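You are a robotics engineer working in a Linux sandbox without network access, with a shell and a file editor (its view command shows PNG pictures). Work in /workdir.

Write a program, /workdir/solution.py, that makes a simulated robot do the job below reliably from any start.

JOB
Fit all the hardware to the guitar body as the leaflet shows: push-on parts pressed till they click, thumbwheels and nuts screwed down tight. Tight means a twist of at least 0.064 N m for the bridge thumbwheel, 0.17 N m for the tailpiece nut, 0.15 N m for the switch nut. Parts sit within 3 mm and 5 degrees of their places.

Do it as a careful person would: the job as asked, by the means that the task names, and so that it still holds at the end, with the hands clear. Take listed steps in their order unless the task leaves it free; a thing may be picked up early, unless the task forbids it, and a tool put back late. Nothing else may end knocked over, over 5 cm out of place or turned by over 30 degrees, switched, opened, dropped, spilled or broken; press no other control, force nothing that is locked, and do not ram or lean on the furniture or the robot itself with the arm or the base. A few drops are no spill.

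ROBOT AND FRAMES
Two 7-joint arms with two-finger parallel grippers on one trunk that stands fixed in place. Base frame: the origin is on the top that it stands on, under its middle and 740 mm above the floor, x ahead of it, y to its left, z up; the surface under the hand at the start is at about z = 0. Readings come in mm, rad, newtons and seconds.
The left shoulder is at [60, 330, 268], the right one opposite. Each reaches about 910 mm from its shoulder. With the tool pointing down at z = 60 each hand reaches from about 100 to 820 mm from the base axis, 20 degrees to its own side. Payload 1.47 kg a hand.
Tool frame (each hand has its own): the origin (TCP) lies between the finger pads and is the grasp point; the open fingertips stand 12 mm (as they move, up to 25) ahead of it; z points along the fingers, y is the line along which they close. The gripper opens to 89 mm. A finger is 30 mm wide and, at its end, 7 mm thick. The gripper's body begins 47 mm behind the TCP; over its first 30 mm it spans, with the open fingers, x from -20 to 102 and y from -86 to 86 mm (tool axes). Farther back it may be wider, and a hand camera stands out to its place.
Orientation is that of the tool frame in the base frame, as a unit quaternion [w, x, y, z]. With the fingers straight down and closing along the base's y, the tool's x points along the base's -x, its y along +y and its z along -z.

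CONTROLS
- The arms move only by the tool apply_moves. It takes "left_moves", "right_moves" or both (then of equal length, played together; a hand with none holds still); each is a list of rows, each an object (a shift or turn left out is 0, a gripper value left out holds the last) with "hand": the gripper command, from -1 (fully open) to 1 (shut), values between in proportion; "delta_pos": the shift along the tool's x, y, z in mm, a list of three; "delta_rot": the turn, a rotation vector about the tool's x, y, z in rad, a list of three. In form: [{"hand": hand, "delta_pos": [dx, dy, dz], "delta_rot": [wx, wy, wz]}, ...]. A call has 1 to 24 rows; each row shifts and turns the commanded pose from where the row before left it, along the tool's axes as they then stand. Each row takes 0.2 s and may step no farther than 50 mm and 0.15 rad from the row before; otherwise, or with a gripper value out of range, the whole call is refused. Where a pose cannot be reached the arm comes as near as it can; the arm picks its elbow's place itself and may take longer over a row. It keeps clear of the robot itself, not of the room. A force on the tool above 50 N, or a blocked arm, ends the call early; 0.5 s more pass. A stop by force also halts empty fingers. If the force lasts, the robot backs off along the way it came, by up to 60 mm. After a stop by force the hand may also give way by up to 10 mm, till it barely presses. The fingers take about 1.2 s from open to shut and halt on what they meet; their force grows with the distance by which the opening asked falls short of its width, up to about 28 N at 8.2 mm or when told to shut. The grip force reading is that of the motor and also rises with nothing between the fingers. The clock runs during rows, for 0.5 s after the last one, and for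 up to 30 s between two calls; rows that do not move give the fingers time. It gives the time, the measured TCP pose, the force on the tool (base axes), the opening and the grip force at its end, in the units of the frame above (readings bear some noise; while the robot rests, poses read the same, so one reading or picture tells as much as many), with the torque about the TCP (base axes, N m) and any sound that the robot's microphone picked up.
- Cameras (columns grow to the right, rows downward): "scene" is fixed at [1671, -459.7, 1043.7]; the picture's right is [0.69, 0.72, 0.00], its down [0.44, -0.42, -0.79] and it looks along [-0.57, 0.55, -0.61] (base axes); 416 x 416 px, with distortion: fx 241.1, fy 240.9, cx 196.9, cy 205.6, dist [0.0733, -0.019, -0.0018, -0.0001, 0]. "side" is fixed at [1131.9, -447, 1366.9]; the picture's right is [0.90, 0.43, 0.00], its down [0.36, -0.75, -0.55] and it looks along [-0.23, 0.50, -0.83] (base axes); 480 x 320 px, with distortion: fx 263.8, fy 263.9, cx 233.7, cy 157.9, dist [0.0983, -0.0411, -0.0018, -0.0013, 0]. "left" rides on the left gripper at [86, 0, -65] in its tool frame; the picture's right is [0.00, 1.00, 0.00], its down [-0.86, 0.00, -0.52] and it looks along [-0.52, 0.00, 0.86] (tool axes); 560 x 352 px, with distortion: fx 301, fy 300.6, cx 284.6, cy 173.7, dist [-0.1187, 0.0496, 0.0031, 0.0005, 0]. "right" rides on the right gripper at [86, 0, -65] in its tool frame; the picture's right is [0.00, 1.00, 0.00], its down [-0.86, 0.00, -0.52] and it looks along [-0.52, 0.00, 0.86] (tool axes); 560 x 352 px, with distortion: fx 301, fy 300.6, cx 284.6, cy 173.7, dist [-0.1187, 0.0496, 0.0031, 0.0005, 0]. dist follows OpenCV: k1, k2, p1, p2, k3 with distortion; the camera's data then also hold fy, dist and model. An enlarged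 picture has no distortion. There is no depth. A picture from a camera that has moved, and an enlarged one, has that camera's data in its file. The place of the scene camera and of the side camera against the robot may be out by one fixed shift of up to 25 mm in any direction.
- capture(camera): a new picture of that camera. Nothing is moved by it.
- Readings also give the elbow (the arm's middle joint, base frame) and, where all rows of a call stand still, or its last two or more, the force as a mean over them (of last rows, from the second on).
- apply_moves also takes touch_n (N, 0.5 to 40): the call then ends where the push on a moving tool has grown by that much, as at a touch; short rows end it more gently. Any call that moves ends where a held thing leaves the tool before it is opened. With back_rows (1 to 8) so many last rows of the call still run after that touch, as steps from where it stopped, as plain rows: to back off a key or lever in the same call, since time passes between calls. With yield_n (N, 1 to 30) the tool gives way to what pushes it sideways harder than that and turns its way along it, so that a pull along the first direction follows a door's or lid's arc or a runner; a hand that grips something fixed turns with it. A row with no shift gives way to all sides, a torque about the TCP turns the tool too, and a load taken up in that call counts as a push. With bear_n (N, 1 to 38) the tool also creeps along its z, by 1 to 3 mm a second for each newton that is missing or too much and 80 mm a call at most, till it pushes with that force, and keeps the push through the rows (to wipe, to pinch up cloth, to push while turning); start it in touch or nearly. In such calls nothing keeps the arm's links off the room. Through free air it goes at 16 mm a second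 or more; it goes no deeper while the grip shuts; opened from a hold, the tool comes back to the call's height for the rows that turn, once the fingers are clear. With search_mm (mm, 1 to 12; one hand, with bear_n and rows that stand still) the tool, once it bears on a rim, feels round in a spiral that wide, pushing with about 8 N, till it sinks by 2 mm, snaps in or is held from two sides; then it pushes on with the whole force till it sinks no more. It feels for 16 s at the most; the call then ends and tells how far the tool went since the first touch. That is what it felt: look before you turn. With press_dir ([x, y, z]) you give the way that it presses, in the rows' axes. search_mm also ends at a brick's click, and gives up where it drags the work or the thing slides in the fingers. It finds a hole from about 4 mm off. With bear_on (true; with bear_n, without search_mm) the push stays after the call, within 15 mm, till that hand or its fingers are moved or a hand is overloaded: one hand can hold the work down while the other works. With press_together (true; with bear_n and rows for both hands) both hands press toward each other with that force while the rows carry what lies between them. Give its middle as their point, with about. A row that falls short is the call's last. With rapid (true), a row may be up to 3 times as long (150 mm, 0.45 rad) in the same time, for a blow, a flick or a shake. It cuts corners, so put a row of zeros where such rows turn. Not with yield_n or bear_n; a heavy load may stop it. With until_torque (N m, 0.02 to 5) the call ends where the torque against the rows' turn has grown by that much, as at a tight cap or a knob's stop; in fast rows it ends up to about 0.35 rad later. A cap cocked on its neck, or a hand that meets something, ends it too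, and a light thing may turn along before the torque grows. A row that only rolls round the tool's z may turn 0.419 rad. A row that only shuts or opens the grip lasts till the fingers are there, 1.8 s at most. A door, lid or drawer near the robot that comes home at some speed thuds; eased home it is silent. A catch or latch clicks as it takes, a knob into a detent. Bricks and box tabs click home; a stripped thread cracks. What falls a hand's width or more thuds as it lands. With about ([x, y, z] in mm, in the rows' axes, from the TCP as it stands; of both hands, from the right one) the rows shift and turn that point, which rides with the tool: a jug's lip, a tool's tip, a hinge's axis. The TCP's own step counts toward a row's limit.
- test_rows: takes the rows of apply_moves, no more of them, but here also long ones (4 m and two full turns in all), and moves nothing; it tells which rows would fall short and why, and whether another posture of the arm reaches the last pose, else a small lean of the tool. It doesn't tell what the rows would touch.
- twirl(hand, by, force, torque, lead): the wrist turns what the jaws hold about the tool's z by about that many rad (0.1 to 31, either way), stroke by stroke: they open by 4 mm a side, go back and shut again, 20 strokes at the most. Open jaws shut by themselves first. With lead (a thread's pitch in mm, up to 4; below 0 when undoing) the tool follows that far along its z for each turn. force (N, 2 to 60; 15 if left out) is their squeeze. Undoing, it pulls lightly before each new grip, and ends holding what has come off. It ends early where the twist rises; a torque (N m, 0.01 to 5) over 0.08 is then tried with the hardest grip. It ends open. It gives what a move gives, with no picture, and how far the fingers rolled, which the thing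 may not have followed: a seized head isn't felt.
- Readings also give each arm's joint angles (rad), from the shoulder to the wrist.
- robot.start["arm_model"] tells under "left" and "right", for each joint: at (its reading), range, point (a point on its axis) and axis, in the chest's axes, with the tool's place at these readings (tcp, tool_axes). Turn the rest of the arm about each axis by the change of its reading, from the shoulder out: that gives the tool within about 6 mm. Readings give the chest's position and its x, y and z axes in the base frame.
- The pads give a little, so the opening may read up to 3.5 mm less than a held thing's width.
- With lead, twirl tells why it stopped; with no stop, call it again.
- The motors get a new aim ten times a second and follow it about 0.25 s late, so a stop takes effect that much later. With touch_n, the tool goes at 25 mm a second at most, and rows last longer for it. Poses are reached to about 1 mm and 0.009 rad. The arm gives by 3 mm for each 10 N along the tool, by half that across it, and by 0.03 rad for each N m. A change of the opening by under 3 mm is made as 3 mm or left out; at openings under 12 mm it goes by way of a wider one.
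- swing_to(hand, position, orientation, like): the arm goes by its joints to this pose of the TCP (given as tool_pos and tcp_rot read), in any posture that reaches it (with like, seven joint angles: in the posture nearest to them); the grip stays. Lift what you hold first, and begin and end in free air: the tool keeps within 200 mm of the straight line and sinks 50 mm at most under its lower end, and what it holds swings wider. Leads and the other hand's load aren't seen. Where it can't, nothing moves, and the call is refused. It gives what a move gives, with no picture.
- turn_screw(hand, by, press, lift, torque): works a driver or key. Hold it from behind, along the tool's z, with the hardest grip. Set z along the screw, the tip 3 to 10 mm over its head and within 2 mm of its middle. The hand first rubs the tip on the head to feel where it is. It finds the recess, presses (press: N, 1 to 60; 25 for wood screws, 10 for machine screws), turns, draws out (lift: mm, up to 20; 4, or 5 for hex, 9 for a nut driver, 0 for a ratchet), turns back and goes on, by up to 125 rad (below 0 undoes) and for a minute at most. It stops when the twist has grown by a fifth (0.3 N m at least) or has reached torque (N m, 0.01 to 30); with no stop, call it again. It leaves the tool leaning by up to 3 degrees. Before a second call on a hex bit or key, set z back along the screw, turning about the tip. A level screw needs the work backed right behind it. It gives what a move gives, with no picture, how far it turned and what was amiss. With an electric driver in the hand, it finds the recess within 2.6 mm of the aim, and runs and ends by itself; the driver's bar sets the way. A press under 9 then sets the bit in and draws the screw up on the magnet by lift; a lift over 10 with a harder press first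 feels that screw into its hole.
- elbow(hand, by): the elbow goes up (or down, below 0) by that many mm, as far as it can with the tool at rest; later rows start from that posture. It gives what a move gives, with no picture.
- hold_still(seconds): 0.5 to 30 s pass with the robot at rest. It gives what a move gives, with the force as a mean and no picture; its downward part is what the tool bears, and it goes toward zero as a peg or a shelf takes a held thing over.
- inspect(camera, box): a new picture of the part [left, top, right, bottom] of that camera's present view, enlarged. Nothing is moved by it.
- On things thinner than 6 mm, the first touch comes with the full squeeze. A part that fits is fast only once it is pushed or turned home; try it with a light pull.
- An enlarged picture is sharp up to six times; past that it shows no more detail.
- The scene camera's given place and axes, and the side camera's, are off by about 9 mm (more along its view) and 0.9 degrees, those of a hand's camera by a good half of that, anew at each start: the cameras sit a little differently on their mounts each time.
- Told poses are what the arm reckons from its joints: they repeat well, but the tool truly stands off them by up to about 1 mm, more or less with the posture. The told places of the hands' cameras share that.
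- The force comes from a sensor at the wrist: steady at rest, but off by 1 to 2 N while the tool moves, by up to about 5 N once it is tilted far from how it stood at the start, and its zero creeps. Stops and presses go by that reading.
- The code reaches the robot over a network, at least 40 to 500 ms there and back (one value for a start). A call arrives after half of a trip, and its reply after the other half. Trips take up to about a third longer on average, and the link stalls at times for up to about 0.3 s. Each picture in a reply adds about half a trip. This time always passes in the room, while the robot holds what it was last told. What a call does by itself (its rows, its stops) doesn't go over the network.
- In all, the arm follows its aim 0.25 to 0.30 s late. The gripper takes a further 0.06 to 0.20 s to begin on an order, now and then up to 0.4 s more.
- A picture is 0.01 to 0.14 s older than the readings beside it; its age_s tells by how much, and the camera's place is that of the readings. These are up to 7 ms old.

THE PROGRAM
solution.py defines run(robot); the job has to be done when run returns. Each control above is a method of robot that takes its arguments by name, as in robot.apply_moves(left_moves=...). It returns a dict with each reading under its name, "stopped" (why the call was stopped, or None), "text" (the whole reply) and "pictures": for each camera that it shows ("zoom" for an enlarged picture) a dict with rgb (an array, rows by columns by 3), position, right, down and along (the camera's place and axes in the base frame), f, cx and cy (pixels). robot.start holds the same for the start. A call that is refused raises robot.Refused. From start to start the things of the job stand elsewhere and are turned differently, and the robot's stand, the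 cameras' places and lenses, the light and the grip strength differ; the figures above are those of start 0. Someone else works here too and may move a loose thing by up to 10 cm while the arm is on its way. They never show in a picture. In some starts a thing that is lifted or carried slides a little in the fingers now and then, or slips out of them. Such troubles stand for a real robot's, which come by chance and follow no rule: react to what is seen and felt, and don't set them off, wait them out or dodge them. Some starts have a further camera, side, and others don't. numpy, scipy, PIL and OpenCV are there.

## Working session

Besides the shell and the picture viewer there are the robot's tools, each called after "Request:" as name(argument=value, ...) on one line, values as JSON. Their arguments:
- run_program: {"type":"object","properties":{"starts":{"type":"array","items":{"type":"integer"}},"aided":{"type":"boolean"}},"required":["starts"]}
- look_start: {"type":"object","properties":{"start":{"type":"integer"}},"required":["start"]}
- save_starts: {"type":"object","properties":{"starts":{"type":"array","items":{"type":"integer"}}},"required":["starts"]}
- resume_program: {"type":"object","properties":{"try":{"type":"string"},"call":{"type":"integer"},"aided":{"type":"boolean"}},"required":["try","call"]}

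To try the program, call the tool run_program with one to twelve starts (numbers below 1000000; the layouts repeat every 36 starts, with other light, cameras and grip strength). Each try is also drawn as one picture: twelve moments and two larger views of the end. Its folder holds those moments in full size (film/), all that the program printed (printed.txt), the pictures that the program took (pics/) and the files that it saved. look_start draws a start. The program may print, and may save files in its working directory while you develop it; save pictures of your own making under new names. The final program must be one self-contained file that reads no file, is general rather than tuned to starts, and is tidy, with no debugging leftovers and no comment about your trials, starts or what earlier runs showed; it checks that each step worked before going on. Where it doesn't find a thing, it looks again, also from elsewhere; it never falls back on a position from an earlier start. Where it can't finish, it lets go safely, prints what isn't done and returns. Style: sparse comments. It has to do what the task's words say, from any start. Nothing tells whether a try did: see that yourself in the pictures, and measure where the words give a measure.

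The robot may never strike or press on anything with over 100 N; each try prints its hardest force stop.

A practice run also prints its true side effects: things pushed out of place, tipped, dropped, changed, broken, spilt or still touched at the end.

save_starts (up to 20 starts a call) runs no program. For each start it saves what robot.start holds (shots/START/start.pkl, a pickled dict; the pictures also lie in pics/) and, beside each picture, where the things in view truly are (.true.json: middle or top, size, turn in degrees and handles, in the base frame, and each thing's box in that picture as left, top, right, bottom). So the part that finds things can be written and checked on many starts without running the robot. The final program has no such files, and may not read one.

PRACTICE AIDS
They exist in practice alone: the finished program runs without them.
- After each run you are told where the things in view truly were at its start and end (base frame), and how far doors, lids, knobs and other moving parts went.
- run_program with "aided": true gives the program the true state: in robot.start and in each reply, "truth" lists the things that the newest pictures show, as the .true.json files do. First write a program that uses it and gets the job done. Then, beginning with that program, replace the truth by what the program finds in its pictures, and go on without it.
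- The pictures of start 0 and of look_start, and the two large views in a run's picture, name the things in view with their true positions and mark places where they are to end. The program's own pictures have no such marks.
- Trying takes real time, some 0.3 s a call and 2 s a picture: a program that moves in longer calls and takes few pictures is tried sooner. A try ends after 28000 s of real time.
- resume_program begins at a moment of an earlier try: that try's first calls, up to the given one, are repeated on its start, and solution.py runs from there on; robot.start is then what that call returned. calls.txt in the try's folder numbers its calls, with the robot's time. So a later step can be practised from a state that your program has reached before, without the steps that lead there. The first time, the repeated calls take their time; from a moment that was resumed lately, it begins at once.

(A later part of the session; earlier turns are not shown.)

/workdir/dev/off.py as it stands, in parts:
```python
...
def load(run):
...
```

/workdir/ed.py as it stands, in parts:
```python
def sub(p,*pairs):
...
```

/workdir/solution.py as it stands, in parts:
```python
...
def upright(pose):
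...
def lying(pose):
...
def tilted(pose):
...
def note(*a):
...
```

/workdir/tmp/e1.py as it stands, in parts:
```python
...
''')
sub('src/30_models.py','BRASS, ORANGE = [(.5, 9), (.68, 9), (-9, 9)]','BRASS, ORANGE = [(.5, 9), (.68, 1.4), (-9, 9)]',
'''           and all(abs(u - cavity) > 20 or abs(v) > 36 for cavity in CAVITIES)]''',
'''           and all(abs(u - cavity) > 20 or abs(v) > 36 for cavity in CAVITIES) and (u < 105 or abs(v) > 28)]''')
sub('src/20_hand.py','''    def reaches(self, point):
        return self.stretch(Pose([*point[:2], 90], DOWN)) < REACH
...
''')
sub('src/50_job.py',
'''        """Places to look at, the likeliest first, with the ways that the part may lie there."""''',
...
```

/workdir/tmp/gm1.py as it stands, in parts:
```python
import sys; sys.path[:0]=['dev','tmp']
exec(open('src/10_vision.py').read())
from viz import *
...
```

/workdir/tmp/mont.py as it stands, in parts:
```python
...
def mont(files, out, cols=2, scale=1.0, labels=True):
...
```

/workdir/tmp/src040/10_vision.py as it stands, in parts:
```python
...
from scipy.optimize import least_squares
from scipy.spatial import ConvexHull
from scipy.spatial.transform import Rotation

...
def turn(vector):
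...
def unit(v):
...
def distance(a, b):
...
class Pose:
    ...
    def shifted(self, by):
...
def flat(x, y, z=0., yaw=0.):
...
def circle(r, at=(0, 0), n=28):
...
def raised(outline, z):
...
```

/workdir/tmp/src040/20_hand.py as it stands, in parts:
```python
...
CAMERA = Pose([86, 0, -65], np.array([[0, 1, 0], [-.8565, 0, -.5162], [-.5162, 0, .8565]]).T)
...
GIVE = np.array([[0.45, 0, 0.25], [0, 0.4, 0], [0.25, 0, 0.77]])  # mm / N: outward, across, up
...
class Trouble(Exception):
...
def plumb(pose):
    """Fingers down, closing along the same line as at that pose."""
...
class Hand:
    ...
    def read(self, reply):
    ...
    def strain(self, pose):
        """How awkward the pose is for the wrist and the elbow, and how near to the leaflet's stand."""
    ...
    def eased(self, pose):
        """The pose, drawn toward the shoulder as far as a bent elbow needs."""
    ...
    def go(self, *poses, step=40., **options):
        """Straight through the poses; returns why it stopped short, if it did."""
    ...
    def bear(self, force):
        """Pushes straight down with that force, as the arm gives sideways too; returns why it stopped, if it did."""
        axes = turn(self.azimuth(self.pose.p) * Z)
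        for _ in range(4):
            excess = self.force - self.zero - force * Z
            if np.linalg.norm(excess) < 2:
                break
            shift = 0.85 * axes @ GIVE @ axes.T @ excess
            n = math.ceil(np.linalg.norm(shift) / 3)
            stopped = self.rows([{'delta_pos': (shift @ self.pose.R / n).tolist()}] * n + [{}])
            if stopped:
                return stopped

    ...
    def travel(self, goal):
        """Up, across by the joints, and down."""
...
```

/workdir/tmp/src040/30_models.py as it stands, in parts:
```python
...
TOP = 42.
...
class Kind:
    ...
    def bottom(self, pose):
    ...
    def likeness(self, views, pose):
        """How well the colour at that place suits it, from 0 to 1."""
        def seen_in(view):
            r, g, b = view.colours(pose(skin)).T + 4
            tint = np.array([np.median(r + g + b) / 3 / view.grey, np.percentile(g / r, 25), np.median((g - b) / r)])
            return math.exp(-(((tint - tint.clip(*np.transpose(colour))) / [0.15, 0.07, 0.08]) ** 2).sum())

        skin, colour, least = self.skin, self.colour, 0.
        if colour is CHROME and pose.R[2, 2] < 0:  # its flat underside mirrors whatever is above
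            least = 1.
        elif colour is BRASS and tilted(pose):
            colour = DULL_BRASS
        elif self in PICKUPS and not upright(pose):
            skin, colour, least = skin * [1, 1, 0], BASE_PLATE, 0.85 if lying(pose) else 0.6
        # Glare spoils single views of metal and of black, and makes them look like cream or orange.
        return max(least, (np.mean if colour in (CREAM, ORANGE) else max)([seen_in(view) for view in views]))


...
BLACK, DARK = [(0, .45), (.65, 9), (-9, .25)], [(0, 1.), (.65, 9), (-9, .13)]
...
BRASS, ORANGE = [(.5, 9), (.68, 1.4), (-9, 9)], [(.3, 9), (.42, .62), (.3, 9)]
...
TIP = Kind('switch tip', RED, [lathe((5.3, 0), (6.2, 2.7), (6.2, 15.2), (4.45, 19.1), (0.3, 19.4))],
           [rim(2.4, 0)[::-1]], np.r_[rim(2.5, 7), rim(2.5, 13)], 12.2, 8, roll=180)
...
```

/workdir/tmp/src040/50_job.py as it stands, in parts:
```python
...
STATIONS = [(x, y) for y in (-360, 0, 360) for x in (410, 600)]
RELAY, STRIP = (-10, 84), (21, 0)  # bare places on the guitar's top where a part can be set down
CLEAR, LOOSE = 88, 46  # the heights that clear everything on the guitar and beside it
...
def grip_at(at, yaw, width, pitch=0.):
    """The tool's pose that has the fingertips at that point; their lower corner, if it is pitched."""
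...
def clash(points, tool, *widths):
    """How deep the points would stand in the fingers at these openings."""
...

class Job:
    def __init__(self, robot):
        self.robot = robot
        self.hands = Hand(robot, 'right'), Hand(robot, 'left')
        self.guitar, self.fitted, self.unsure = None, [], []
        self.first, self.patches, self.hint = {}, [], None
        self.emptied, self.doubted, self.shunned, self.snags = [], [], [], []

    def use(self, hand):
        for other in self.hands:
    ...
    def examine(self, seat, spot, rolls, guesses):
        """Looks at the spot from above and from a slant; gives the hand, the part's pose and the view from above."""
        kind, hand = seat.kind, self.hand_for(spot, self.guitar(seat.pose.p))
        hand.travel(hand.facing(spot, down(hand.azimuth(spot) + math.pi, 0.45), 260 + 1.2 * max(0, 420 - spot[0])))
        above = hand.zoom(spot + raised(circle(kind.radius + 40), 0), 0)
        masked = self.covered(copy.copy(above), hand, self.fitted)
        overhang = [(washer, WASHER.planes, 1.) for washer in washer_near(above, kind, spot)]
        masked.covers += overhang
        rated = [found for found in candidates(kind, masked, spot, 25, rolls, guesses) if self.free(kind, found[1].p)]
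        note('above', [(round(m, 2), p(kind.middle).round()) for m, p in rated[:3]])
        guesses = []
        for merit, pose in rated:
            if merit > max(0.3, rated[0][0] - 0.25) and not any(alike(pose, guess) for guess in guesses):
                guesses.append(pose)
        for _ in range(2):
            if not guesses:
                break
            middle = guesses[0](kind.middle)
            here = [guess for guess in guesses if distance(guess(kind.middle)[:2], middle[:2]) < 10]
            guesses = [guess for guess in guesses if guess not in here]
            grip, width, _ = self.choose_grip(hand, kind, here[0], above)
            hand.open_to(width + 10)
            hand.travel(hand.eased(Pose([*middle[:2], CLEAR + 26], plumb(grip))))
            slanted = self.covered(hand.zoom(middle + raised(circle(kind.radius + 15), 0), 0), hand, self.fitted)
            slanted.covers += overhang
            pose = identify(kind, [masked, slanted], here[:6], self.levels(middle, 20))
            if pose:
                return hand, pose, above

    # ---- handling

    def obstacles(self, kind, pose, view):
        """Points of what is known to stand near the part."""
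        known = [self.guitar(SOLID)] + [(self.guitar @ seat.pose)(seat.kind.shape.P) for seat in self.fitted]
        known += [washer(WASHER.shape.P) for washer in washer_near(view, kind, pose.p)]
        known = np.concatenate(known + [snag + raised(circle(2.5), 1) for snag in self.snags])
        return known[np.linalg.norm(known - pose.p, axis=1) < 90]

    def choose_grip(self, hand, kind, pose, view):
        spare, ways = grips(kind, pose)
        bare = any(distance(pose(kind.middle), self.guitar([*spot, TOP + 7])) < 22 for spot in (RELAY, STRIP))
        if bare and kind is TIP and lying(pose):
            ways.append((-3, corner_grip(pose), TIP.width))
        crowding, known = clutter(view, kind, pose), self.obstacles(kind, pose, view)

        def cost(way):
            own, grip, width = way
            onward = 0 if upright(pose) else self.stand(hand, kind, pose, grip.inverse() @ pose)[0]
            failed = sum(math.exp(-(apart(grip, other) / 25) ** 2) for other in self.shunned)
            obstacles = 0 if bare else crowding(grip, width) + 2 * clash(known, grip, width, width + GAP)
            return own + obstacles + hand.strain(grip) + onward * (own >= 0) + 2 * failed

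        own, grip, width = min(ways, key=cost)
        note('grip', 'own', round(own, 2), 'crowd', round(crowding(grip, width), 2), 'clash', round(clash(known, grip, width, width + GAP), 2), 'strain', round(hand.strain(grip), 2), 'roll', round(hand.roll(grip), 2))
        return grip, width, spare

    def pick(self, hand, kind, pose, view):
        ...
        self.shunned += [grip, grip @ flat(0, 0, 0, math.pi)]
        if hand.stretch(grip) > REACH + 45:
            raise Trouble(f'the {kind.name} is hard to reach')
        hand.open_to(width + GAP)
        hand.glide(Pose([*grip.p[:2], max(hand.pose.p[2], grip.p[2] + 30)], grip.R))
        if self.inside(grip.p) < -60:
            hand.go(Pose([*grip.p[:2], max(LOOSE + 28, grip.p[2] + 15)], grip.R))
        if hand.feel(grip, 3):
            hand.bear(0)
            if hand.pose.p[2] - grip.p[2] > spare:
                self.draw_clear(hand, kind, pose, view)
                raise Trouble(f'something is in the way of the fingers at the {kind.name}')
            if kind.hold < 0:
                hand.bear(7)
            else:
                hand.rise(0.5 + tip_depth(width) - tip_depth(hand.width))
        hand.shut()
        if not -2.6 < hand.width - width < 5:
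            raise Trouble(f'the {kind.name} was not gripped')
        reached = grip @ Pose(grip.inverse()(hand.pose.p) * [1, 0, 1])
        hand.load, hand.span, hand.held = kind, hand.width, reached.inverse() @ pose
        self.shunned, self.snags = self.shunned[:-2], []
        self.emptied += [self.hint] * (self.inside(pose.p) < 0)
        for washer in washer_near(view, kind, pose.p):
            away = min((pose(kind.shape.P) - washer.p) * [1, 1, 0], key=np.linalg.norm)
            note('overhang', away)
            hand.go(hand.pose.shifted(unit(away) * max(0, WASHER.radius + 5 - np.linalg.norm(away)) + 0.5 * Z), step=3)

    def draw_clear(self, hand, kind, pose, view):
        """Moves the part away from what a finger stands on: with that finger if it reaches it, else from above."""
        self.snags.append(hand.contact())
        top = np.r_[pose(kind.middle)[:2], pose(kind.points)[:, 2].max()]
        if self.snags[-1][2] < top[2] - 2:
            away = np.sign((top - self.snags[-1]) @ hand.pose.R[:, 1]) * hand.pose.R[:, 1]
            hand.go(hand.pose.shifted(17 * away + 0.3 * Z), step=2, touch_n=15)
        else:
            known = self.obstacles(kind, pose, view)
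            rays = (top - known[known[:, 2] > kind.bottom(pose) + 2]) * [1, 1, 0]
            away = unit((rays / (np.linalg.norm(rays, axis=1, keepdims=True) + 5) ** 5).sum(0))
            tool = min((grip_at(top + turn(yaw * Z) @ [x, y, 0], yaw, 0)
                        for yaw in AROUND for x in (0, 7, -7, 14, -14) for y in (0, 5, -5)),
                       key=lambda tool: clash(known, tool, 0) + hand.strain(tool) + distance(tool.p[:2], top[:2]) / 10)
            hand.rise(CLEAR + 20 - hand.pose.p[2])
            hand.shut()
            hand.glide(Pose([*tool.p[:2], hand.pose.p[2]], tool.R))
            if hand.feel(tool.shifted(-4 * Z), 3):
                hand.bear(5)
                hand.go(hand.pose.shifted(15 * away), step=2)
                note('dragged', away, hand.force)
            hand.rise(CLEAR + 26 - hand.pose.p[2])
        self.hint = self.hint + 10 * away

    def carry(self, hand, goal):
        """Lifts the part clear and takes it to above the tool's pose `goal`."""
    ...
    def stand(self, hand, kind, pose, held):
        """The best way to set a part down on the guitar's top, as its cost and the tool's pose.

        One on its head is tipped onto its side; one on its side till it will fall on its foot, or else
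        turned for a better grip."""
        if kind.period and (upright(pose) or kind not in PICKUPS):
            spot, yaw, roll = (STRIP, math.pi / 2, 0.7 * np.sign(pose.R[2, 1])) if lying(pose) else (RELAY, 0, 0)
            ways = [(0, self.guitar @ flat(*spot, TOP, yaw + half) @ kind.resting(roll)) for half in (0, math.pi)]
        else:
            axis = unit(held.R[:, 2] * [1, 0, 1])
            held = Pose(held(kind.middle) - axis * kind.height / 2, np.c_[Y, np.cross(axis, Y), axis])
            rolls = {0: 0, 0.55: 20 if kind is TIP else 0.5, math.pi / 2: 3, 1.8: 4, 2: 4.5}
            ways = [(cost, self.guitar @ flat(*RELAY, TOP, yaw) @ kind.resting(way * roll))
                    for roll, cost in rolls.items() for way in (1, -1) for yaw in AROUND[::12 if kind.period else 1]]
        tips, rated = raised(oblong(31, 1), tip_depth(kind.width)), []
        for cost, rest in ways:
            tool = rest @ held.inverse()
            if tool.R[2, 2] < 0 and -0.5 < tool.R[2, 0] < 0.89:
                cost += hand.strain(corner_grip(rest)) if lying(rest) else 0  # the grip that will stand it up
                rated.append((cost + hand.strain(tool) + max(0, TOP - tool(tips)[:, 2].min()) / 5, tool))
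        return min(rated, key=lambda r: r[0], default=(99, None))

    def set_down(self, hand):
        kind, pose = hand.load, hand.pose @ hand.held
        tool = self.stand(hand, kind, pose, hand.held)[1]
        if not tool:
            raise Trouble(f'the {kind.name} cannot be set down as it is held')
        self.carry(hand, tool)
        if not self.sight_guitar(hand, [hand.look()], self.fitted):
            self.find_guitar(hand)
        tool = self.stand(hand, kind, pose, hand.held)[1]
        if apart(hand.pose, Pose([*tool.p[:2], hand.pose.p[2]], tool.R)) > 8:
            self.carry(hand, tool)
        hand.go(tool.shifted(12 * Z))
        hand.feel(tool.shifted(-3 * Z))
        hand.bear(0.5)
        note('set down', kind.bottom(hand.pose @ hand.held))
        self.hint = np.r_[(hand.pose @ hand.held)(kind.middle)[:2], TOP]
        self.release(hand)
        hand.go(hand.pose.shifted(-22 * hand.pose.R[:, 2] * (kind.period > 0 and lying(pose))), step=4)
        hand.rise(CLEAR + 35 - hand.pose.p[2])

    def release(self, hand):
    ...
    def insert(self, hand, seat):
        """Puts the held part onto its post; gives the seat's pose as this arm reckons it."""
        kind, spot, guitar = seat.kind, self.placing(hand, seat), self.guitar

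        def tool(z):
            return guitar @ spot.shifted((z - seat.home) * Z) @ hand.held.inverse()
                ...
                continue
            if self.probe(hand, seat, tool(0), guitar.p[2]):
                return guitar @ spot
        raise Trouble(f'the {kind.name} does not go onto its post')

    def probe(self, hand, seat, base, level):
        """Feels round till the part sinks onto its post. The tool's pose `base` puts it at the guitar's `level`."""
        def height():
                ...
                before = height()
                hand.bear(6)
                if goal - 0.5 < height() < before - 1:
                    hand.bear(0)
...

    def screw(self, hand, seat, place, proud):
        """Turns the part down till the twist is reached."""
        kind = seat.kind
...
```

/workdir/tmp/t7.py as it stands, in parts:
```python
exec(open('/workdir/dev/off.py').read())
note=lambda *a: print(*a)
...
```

View /workdir/tmp/b.png

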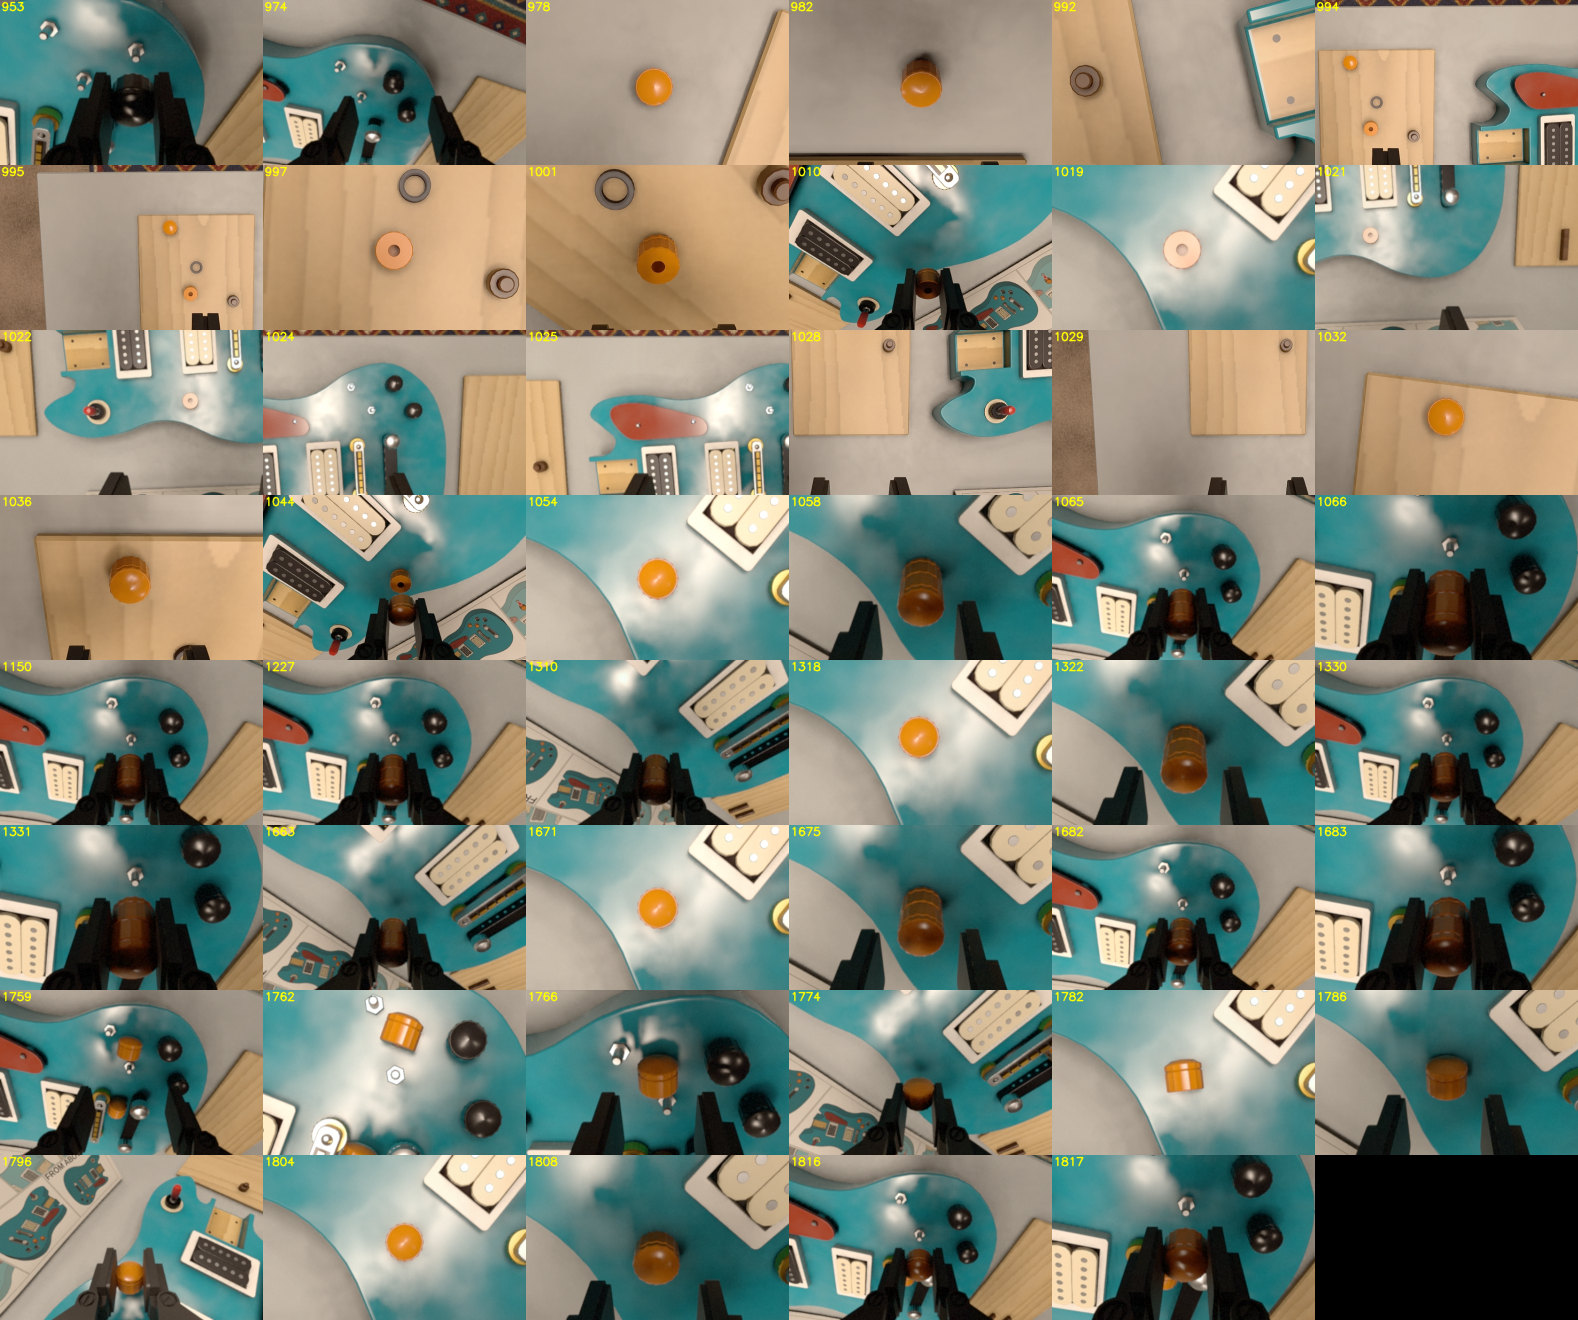

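Request:
resume_program(try="038_start227", call=677, aided=true)

```text
start 227: the program crashed; ended at 1542 s after 37 calls; force stops 0; side effects: none; picture: runs/041_start227/film.png
truly, at the start (base frame, mm): guitar body middle [522.0, -67.0, 35.0], turned 90.0 degrees; saddle bridge middle [381.0, 222.0, 16.0], turned 27.0 degrees; tailpiece middle [425.0, 334.0, 15.0], turned 113.0 degrees; switch washer middle [520.0, 205.0, 19.0], turned 90.0 degrees; black pickup middle [617.0, -345.0, 22.0], turned 137.0 degrees; pickup ring middle [512.0, -369.0, 12.0], turned 87.0 degrees; cream pickup middle [613.0, -461.0, 22.0], turned 82.0 degrees; pickup ring middle [512.0, -461.0, 12.0], turned 92.0 degrees; bridge thumbwheel middle [520.0, 265.0, 12.0], turned 90.0 degrees; tailpiece nut middle [464.0, 205.0, 16.0], turned 90.0 degrees; bridge thumbwheel middle [520.0, 323.0, 12.0], turned 90.0 degrees; tailpiece nut middle [464.0, 261.0, 16.0], turned 90.0 degrees; volume knob middle [630.0, 205.0, 17.0], turned 90.0 degrees; volume knob middle [559.0, 392.0, 9.0], turned 25.0 degrees; tone knob middle [630.0, 265.0, 17.0], turned 90.0 degrees; tone knob middle [575.0, 205.0, 17.0], turned 90.0 degrees
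truly, at the end (base frame, mm): guitar body middle [522.0, -68.0, 35.0], turned 90.0 degrees; saddle bridge middle [519.0, -144.0, 59.0], turned -91.0 degrees; tailpiece middle [520.0, -191.0, 49.0], turned -91.0 degrees; switch washer middle [431.0, 61.0, 43.0], turned 133.0 degrees; black pickup middle [521.0, 0.0, 40.0], turned 90.0 degrees; pickup ring middle [520.0, -94.0, 46.0], turned 90.0 degrees; cream pickup middle [520.0, -94.0, 40.0], turned 90.0 degrees; pickup ring middle [521.0, 0.0, 46.0], turned 90.0 degrees; bridge thumbwheel middle [557.0, -144.0, 47.0], turned 22.0 degrees; tailpiece nut middle [479.0, -191.0, 63.0], turned 21.0 degrees; bridge thumbwheel middle [483.0, -143.0, 47.0], turned -6.0 degrees; tailpiece nut middle [561.0, -192.0, 63.0], turned 37.0 degrees; volume knob middle [630.0, 205.0, 17.0], turned 90.0 degrees; volume knob middle [559.0, 392.0, 9.0], turned 25.0 degrees; tone knob middle [630.0, 265.0, 17.0], turned 90.0 degrees; tone knob middle [575.0, 205.0, 17.0], turned 90.0 degrees
Traceback (most recent call last):
  File "solution.py", line 1692, in run
    raise SystemError('experiment')
SystemError: experiment
```

```bash
cd /workdir; cat runs/041_start227/out.txt | grep -v "^{" | cut -c1-200; python3 - <<'E'
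exec(open('/workdir/dev/off.py').read())
L=pickle.load(open('/workdir/runs/041_start227/log.pkl','rb'))
ims=[]
for p in L[2:]:
    if p['hand']!='right': continue
    im=cv2.imdecode(p['rgb'],1)[:,:,::-1].copy(); im=cv2.resize((255*(im/255)**.6).astype(np.uint8),(560,352)); cv2.putText(im,str(p['n'])+p['hand'],(3,22),0,.8,(0,255,255),2); ims.append(im)
mont(ims,'/workdir/tmp/c.png',3,0.8)
E
./fp.py 040_start291 6 0.47 1866-1982 2018-2108
```

```text
  #3 t=1518 apply_moves r  p=[380.3, -430.1, 259.8] F=[0.0, -0.1, -0.2] Mz=-0.01 w=88.8 g=0.1 e=552/-0.0  
  #4 t=1521 swing_to r {'position': [462.4509528569018, 2.8107583644828154, 180.19978799323485]} p=[463.2, 2.3, 180.1] F=[-0.7, -0.8, 0.2] Mz=-0.08 w=88.8 g=0.1 e=542/0.1  
  #8 t=1523 apply_moves l {'touch_n': 4} p=[441.3, 80.3, 83.0] F=[0.0, 0.0, 0.6] Mz=0.06 w=12.0 g=27.8 e=486/0.0 STOP:row 6 touch 
  #12 t=1524 apply_moves l  p=[441.0, 80.6, 82.5] F=[0.0, -0.2, 6.5] Mz=0.05 w=12.0 g=28.2 e=485/0.0  
F 6 [441.   80.6  82.5] [ 0.  -0.2  6.5] False
  #13 t=1526 apply_moves l  p=[441.1, 81.1, 80.5] F=[1.0, -0.8, 10.5] Mz=0.09 w=12.0 g=28.2 e=484/0.0  
  #14 t=1527 apply_moves l  p=[441.2, 81.0, 79.9] F=[0.3, 0.8, 14.4] Mz=0.04 w=12.0 g=28.3 e=483/0.0  
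F 13 [441.2  81.   79.9] [ 0.3  0.8 14.4] False
  #18 t=1528 apply_moves l  p=[441.4, 81.0, 78.8] F=[1.6, -1.9, 18.9] Mz=0.09 w=12.0 g=27.8 e=482/0.0  
  #19 t=1529 apply_moves l  p=[441.4, 81.0, 78.7] F=[0.5, 0.5, 19.8] Mz=0.05 w=12.0 g=28.3 e=482/0.0  
F 20 [441.4  81.   78.7] [ 0.5  0.5 19.8] False
  #20 t=1530 apply_moves l  p=[441.4, 81.1, 75.0] F=[1.3, -1.3, 21.2] Mz=0.13 w=12.0 g=28.1 e=480/0.0  ['heard: snap']
  #21 t=1532 apply_moves l  p=[441.4, 81.2, 74.9] F=[0.7, -1.3, 29.0] Mz=0.17 w=12.0 g=28.3 e=479/0.0  
  #22 t=1533 apply_moves l  p=[441.4, 81.2, 74.9] F=[0.2, 0.9, 27.4] Mz=0.14 w=12.0 g=27.7 e=479/0.0  
F 27 [441.4  81.2  74.9] [ 0.2  0.9 27.4] True
  #26 t=1535 apply_moves l  p=[441.8, 80.6, 78.0] F=[-0.5, 1.1, -13.4] Mz=0.03 w=12.0 g=28.4 e=484/0.0  
  #27 t=1537 apply_moves l  p=[441.6, 81.2, 75.8] F=[0.9, 0.4, 5.4] Mz=0.06 w=12.0 g=27.8 e=481/0.0  
  #28 t=1538 apply_moves l  p=[441.6, 81.1, 75.9] F=[2.1, -1.4, -1.5] Mz=0.09 w=12.0 g=27.9 e=482/0.0  
  #29 t=1539 apply_moves l  p=[441.7, 81.1, 75.8] F=[-0.9, -0.7, 2.7] Mz=0.03 w=12.0 g=27.7 e=481/0.0  
  #33 t=1541 apply_moves l  p=[442.3, 82.3, 74.4] F=[-0.5, 0.7, 0.0] Mz=0.06 w=19.2 g=0.1 e=482/0.0  
  #34 t=1542 apply_moves l  p=[441.9, 81.6, 124.9] F=[0.0, 0.0, 0.1] Mz=0.02 w=19.2 g=0.1 e=505/0.0  
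```

View /workdir/tmp/c.png

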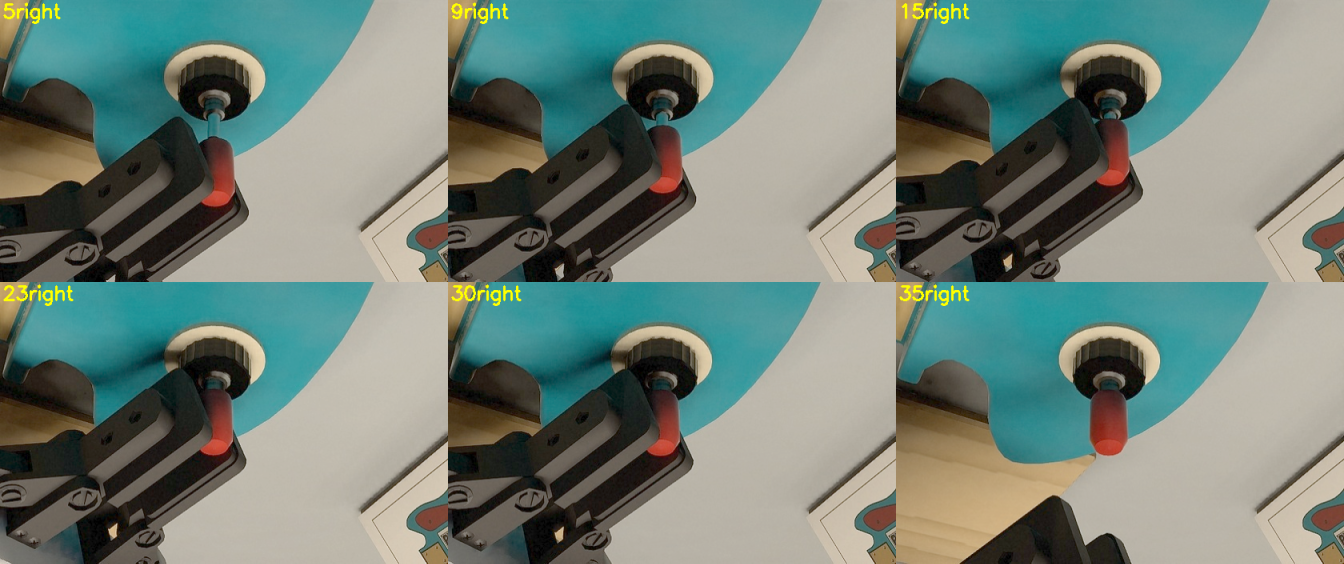

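View /workdir/tmp/a.png

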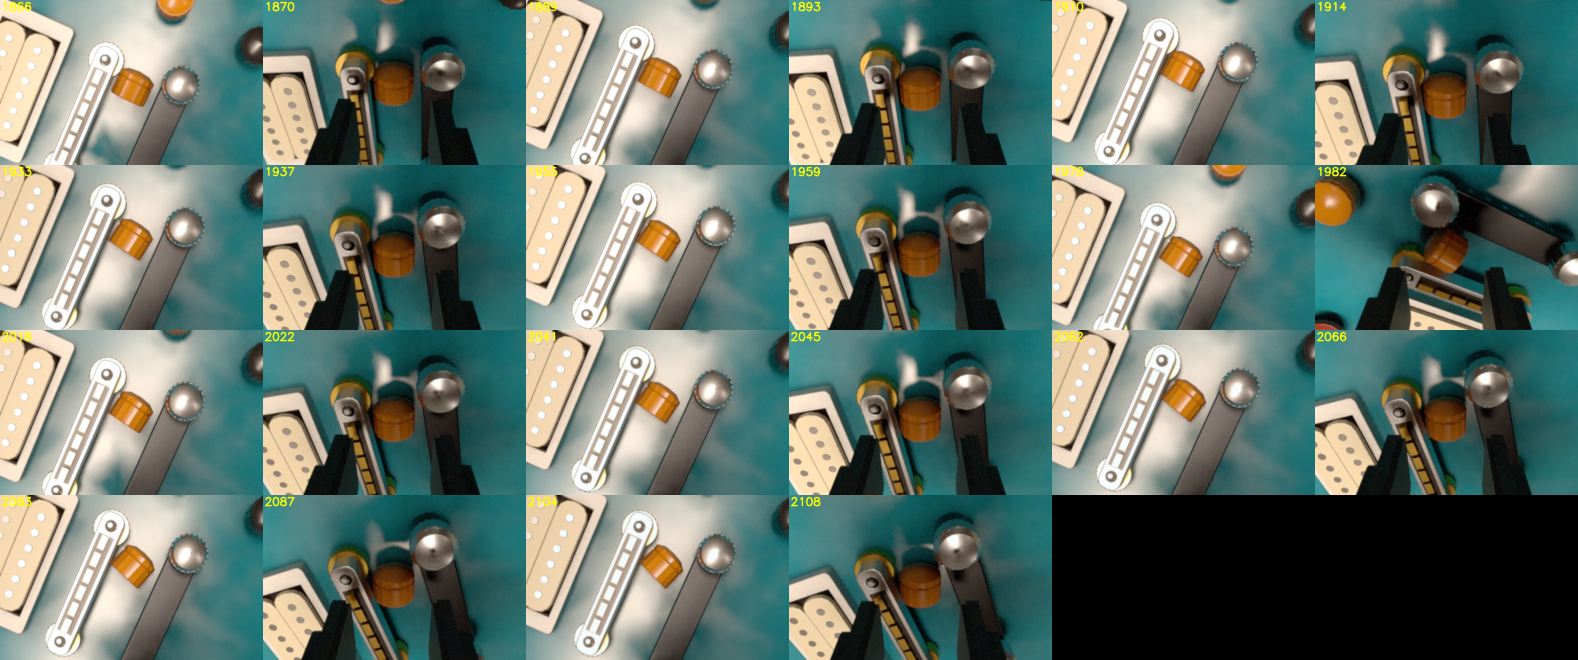

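```bash
cd /workdir; ls -ld --time-style=full-iso runs/040_* runs/041_* runs/039* runs/038_start2[23]* | awk '{print $7, $9}' | cut -c1-8,19-; ls -l --time-style=full-iso runs/040_start280/pics | awk '{print $7}' | cut -c1-5 | sort | uniq -c | head -5; ./fp.py 040_start281 6 0.47 828-918; cat runs/040_start281/pics/828_zoom.json | head -c 600
```

```text
03:21:24 runs/038_start221
03:15:44 runs/038_start223
03:22:20 runs/038_start225
03:22:46 runs/038_start226
03:23:49 runs/038_start227
03:20:10 runs/038_start230
03:18:49 runs/038_start231
03:46:11 runs/038_start232
03:18:13 runs/038_start233
03:16:10 runs/038_start234
03:22:53 runs/038_start237
06:03:24 runs/039_start227
10:31:33 runs/040_start280
10:41:26 runs/040_start281
10:16:18 runs/040_start282
10:19:50 runs/040_start283
10:31:43 runs/040_start284
10:21:27 runs/040_start285
10:14:07 runs/040_start286
10:27:19 runs/040_start287
10:14:39 runs/040_start288
10:13:00 runs/040_start289
10:17:32 runs/040_start290
12:09:06 runs/040_start291
13:41:22 runs/041_start227
      1 
    424 00:00
{"position": [439.1, 157.2, 303.0], "right": [-0.4153, -0.9097, -0.0035], "down": [-0.906, 0.4132, 0.0911], "along": [-0.0815, 0.041, -0.9958], "f": 1014.4, "cx": 277.0, "cy": 263.9, "age_s": 0.043}
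```

View /workdir/tmp/a.png

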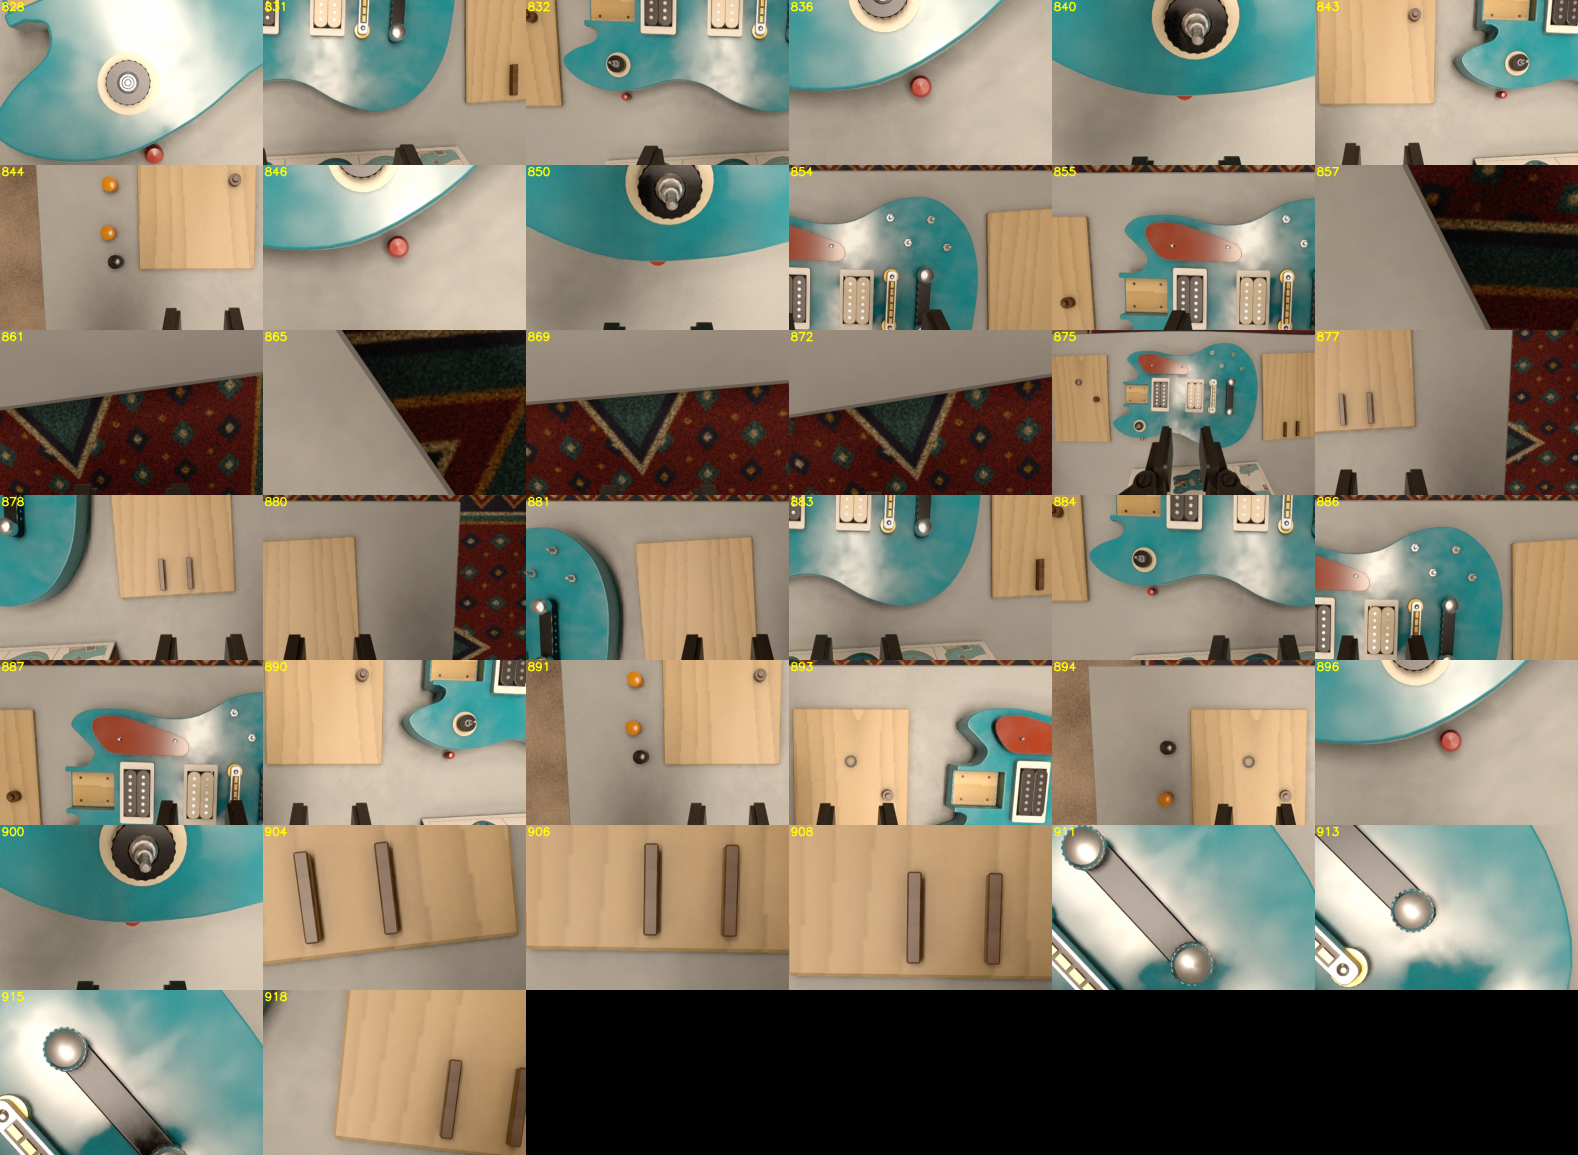

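```bash
cd /workdir; python3 - <<'E'
from ed import sub
sub('src/10_vision.py', "from scipy.spatial import ConvexHull\n", "from scipy.spatial import ConvexHull, KDTree\n")
sub('src/20_hand.py',
"            shift = 0.85 * axes @ GIVE @ axes.T @ excess\n",
"            shift = (0.52 + 0.33 * self.pose.R[2, 2] ** 2) * axes @ GIVE @ axes.T @ excess  # stiffer as it leans\n")
sub('src/30_models.py',
"""        elif colour is BRASS and tilted(pose):
""",
"""        elif colour in (BLACK, ORANGE) and pose.R[2, 2] < -0.8:  # from above, its flat underside may glare
            return max(0.5 * (len(views) == 1), *map(seen_in, views))
        elif colour is BRASS and tilted(pose):
""")
sub('src/50_job.py',
"RELAY, STRIP = (-10, 84), (21, 0)  # bare places on the guitar's top where a part can be set down",
"RELAYS, STRIP = ((-10, 84), (38, 80)), (21, 0)  # bare places on the guitar's top where a part can be set down",
"""        self.emptied, self.doubted, self.shunned, self.snags = [], [], [], []
""",
"""        self.emptied, self.doubted, self.shunned, self.snags, self.put_by = [], [], [], [], []
""",
"""            hand.travel(hand.eased(Pose([*middle[:2], CLEAR + 26], plumb(grip))))
""",
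"""            hand.travel(self.lookout(hand, middle, plumb(grip), self.obstacles(kind, here[0], above)))
""",
"""    # ---- handling
""",
"""    def lookout(self, hand, point, R, known):
        \"\"\"The tool's pose for a slanted look at the point: turned as R, unless the known things then hide it.\"\"\"
        def cost(tool):
            sight = unit(tool(CAMERA.p) - point)
            hiding = ((known - point) @ sight > 6) & (np.linalg.norm(np.cross(known - point, sight), axis=1) < 5)
            return hiding.any() * 6 + (distance(tool.R, R) > 0.1) * (1 + hand.strain(tool) + distance(tool.R, R) / 4)

        return min((hand.eased(Pose([*point[:2], CLEAR + 26], turn(yaw * Z) @ R)) for yaw in AROUND[::3]), key=cost)

    # ---- handling
""",
"for spot in (RELAY, STRIP))", "for spot in (*RELAYS, STRIP))",
"""        self.shunned, self.snags = self.shunned[:-2], []
""",
"""        self.shunned, self.snags = self.shunned[:-2], []
        self.put_by = [spot for spot in self.put_by if distance(spot[:2], self.hint[:2]) > 30]
""",
"""            hand.go(hand.pose.shifted(17 * away + 0.3 * Z), step=2, touch_n=15)
        else:
            known = self.obstacles(kind, pose, view)
            rays = (top - known[known[:, 2] > kind.bottom(pose) + 2]) * [1, 1, 0]
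            away = unit((rays / (np.linalg.norm(rays, axis=1, keepdims=True) + 5) ** 5).sum(0))
            tool = min((grip_at(top + turn(yaw * Z) @ [x, y, 0], yaw, 0)
                        for yaw in AROUND for x in (0, 7, -7, 14, -14) for y in (0, 5, -5)),
                       key=lambda tool: clash(known, tool, 0) + hand.strain(tool) + distance(tool.p[:2], top[:2]) / 10)
""",
"""            hand.go(hand.pose.shifted(away + 0.3 * Z), step=2, touch_n=15)
        else:
            known = self.obstacles(kind, pose, view)
            away = way_out(top, known[known[:, 2] > kind.bottom(pose) + 2], min(kind.radius, kind.width / 2))
            known = known[known[:, 2] > top[2] - 3]
            known = np.concatenate([known - share * away for share in (0, 0.5, 1)])
            tool = min((grip_at(top + turn(yaw * Z) @ [x, y, 0], yaw, 0)
                        for yaw in AROUND for x in (0, 7, -7, 14, -14) for y in (0, 5, -5)),
                       key=lambda tool: clash(known, tool, 0) + hand.strain(tool) + distance(tool.p[:2], top[:2]) / 10)
""",
"away = np.sign((top - self.snags[-1]) @ hand.pose.R[:, 1]) * hand.pose.R[:, 1]",
"away = 17 * np.sign((top - self.snags[-1]) @ hand.pose.R[:, 1]) * hand.pose.R[:, 1]",
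"hand.go(hand.pose.shifted(15 * away), step=2)", "hand.go(hand.pose.shifted(away), step=2, touch_n=15)",
"self.hint = self.hint + 10 * away", "self.hint = self.hint + 0.6 * away",
"""class Job:
""",
"""def way_out(point, walls, radius):
    \"\"\"The level shift that takes a thing of that radius from the point to more room, without meeting the walls.\"\"\"
    lengths = np.arange(0, 49, 4)
    shifts = raised(circle(1, n=24), 0)[:, None] * lengths[:, None]
    room = KDTree(np.r_[walls, [point + 999]][:, :2]).query((point + shifts)[..., :2])[0].clip(0, radius + 16)
    squeeze = (min(radius, room[0, 0]) - np.minimum.accumulate(room, 1)).clip(0)
    return shifts.reshape(-1, 3)[(room - 5 * squeeze - 0.1 * np.abs(lengths - 16) - 99 * (lengths < 12)).argmax()]


class Job:
""",
"""        if kind.period and (upright(pose) or kind not in PICKUPS):
            spot, yaw, roll = (STRIP, math.pi / 2, 0.7 * np.sign(pose.R[2, 1])) if lying(pose) else (RELAY, 0, 0)
""",
"""        left = [spot for spot in self.put_by if distance(spot[:2], pose(kind.middle)[:2]) > 30]
        relay = min(RELAYS, key=lambda at: sum(distance(self.guitar([*at, TOP]), spot) < 24 for spot in left))
        if kind.period and (upright(pose) or kind not in PICKUPS):
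            spot, yaw, roll = (STRIP, math.pi / 2, 0.7 * np.sign(pose.R[2, 1])) if lying(pose) else (relay, 0, 0)
""",
"flat(*RELAY, TOP, yaw)", "flat(*relay, TOP, yaw)",
"""        self.hint = np.r_[(hand.pose @ hand.held)(kind.middle)[:2], TOP]
        self.release(hand)
""",
"""        self.hint = np.r_[(hand.pose @ hand.held)(kind.middle)[:2], TOP]
        self.put_by.append(self.hint)
        self.release(hand)
""",
"""        for _ in range(4):
            self.carry(hand, tool(CLEAR))
""",
"""        for attempt in range(4):
            self.carry(hand, tool(CLEAR))
""",
"""            if self.probe(hand, seat, tool(0), guitar.p[2]):
                return guitar @ spot
""",
"""            # The switch tip would stand only loosely on its lever, so it is pushed home while it is held.
            if self.probe(hand, seat, tool(0), guitar.p[2]) and (kind is not TIP or self.push(hand) or attempt > 1):
                return guitar @ spot
""",
"""                hand.bear(6)
""",
"""                hand.bear(12 if seat.kind is TIP else 6)
""",
"""            hand.bear(0)
            if abs(hand.width - hand.span) > 4:
                raise Trouble(f'the {seat.kind.name} slipped from the fingers')
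            if height() < max(goal, (2 * seat.rests + seat.meets) / 3) or hand.heard:
""",
"""            lowest = height()
            hand.bear(0)
            if abs(hand.width - hand.span) > 4:
                raise Trouble(f'the {seat.kind.name} slipped from the fingers')
            if min(lowest, height()) < max(goal, (2 * seat.rests + seat.meets) / 3) or hand.heard:
""",
"""    def screw(self, hand, seat, place, proud):
""",
"""    def push(self, hand):
        \"\"\"Pushes the held part down till it clicks; gives whether it did.\"\"\"
        floor = hand.pose.p[2] - 11
        for force in (10, 17, 24, 31, 39):
            if hand.heard or hand.pose.p[2] < floor or hand.bear(force):
                break
        note('pushed', force, 'heard', hand.heard, 'sank', round(floor + 11 - hand.pose.p[2], 1))
        hand.bear(1)
        return hand.heard

    def screw(self, hand, seat, place, proud):
""")
E
grep -n "RELAY\b" src/*.py dev/*.py; ./mk.sh; awk 'length>120' solution.py; cat dev/relay.py; sed -n '/def set_down/,/def release/p' src/50_job.py
```

```text
_Job2 = Job
class Job(_Job2):
    done = set()
    def can_fit(s, hand, seat):
        if seat.kind in FORCE and seat not in s.done:
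            s.done.add(seat); return False
        return _Job2.can_fit(s, hand, seat)
    def set_down(self, hand):
        kind, pose = hand.load, hand.pose @ hand.held
        tool = self.stand(hand, kind, pose, hand.held)[1]
        if not tool:
            raise Trouble(f'the {kind.name} cannot be set down as it is held')
        self.carry(hand, tool)
        if not self.sight_guitar(hand, [hand.look()], self.fitted):
            self.find_guitar(hand)
        tool = self.stand(hand, kind, pose, hand.held)[1]
        if apart(hand.pose, Pose([*tool.p[:2], hand.pose.p[2]], tool.R)) > 8:
            self.carry(hand, tool)
        hand.go(tool.shifted(12 * Z))
        hand.feel(tool.shifted(-3 * Z))
        hand.bear(0.5)
        note('set down', kind.bottom(hand.pose @ hand.held))
        self.hint = np.r_[(hand.pose @ hand.held)(kind.middle)[:2], TOP]
        self.put_by.append(self.hint)
        self.release(hand)
        hand.go(hand.pose.shifted(-22 * hand.pose.R[:, 2] * (kind.period > 0 and lying(pose))), step=4)
        hand.rise(CLEAR + 35 - hand.pose.p[2])

    def release(self, hand):
```

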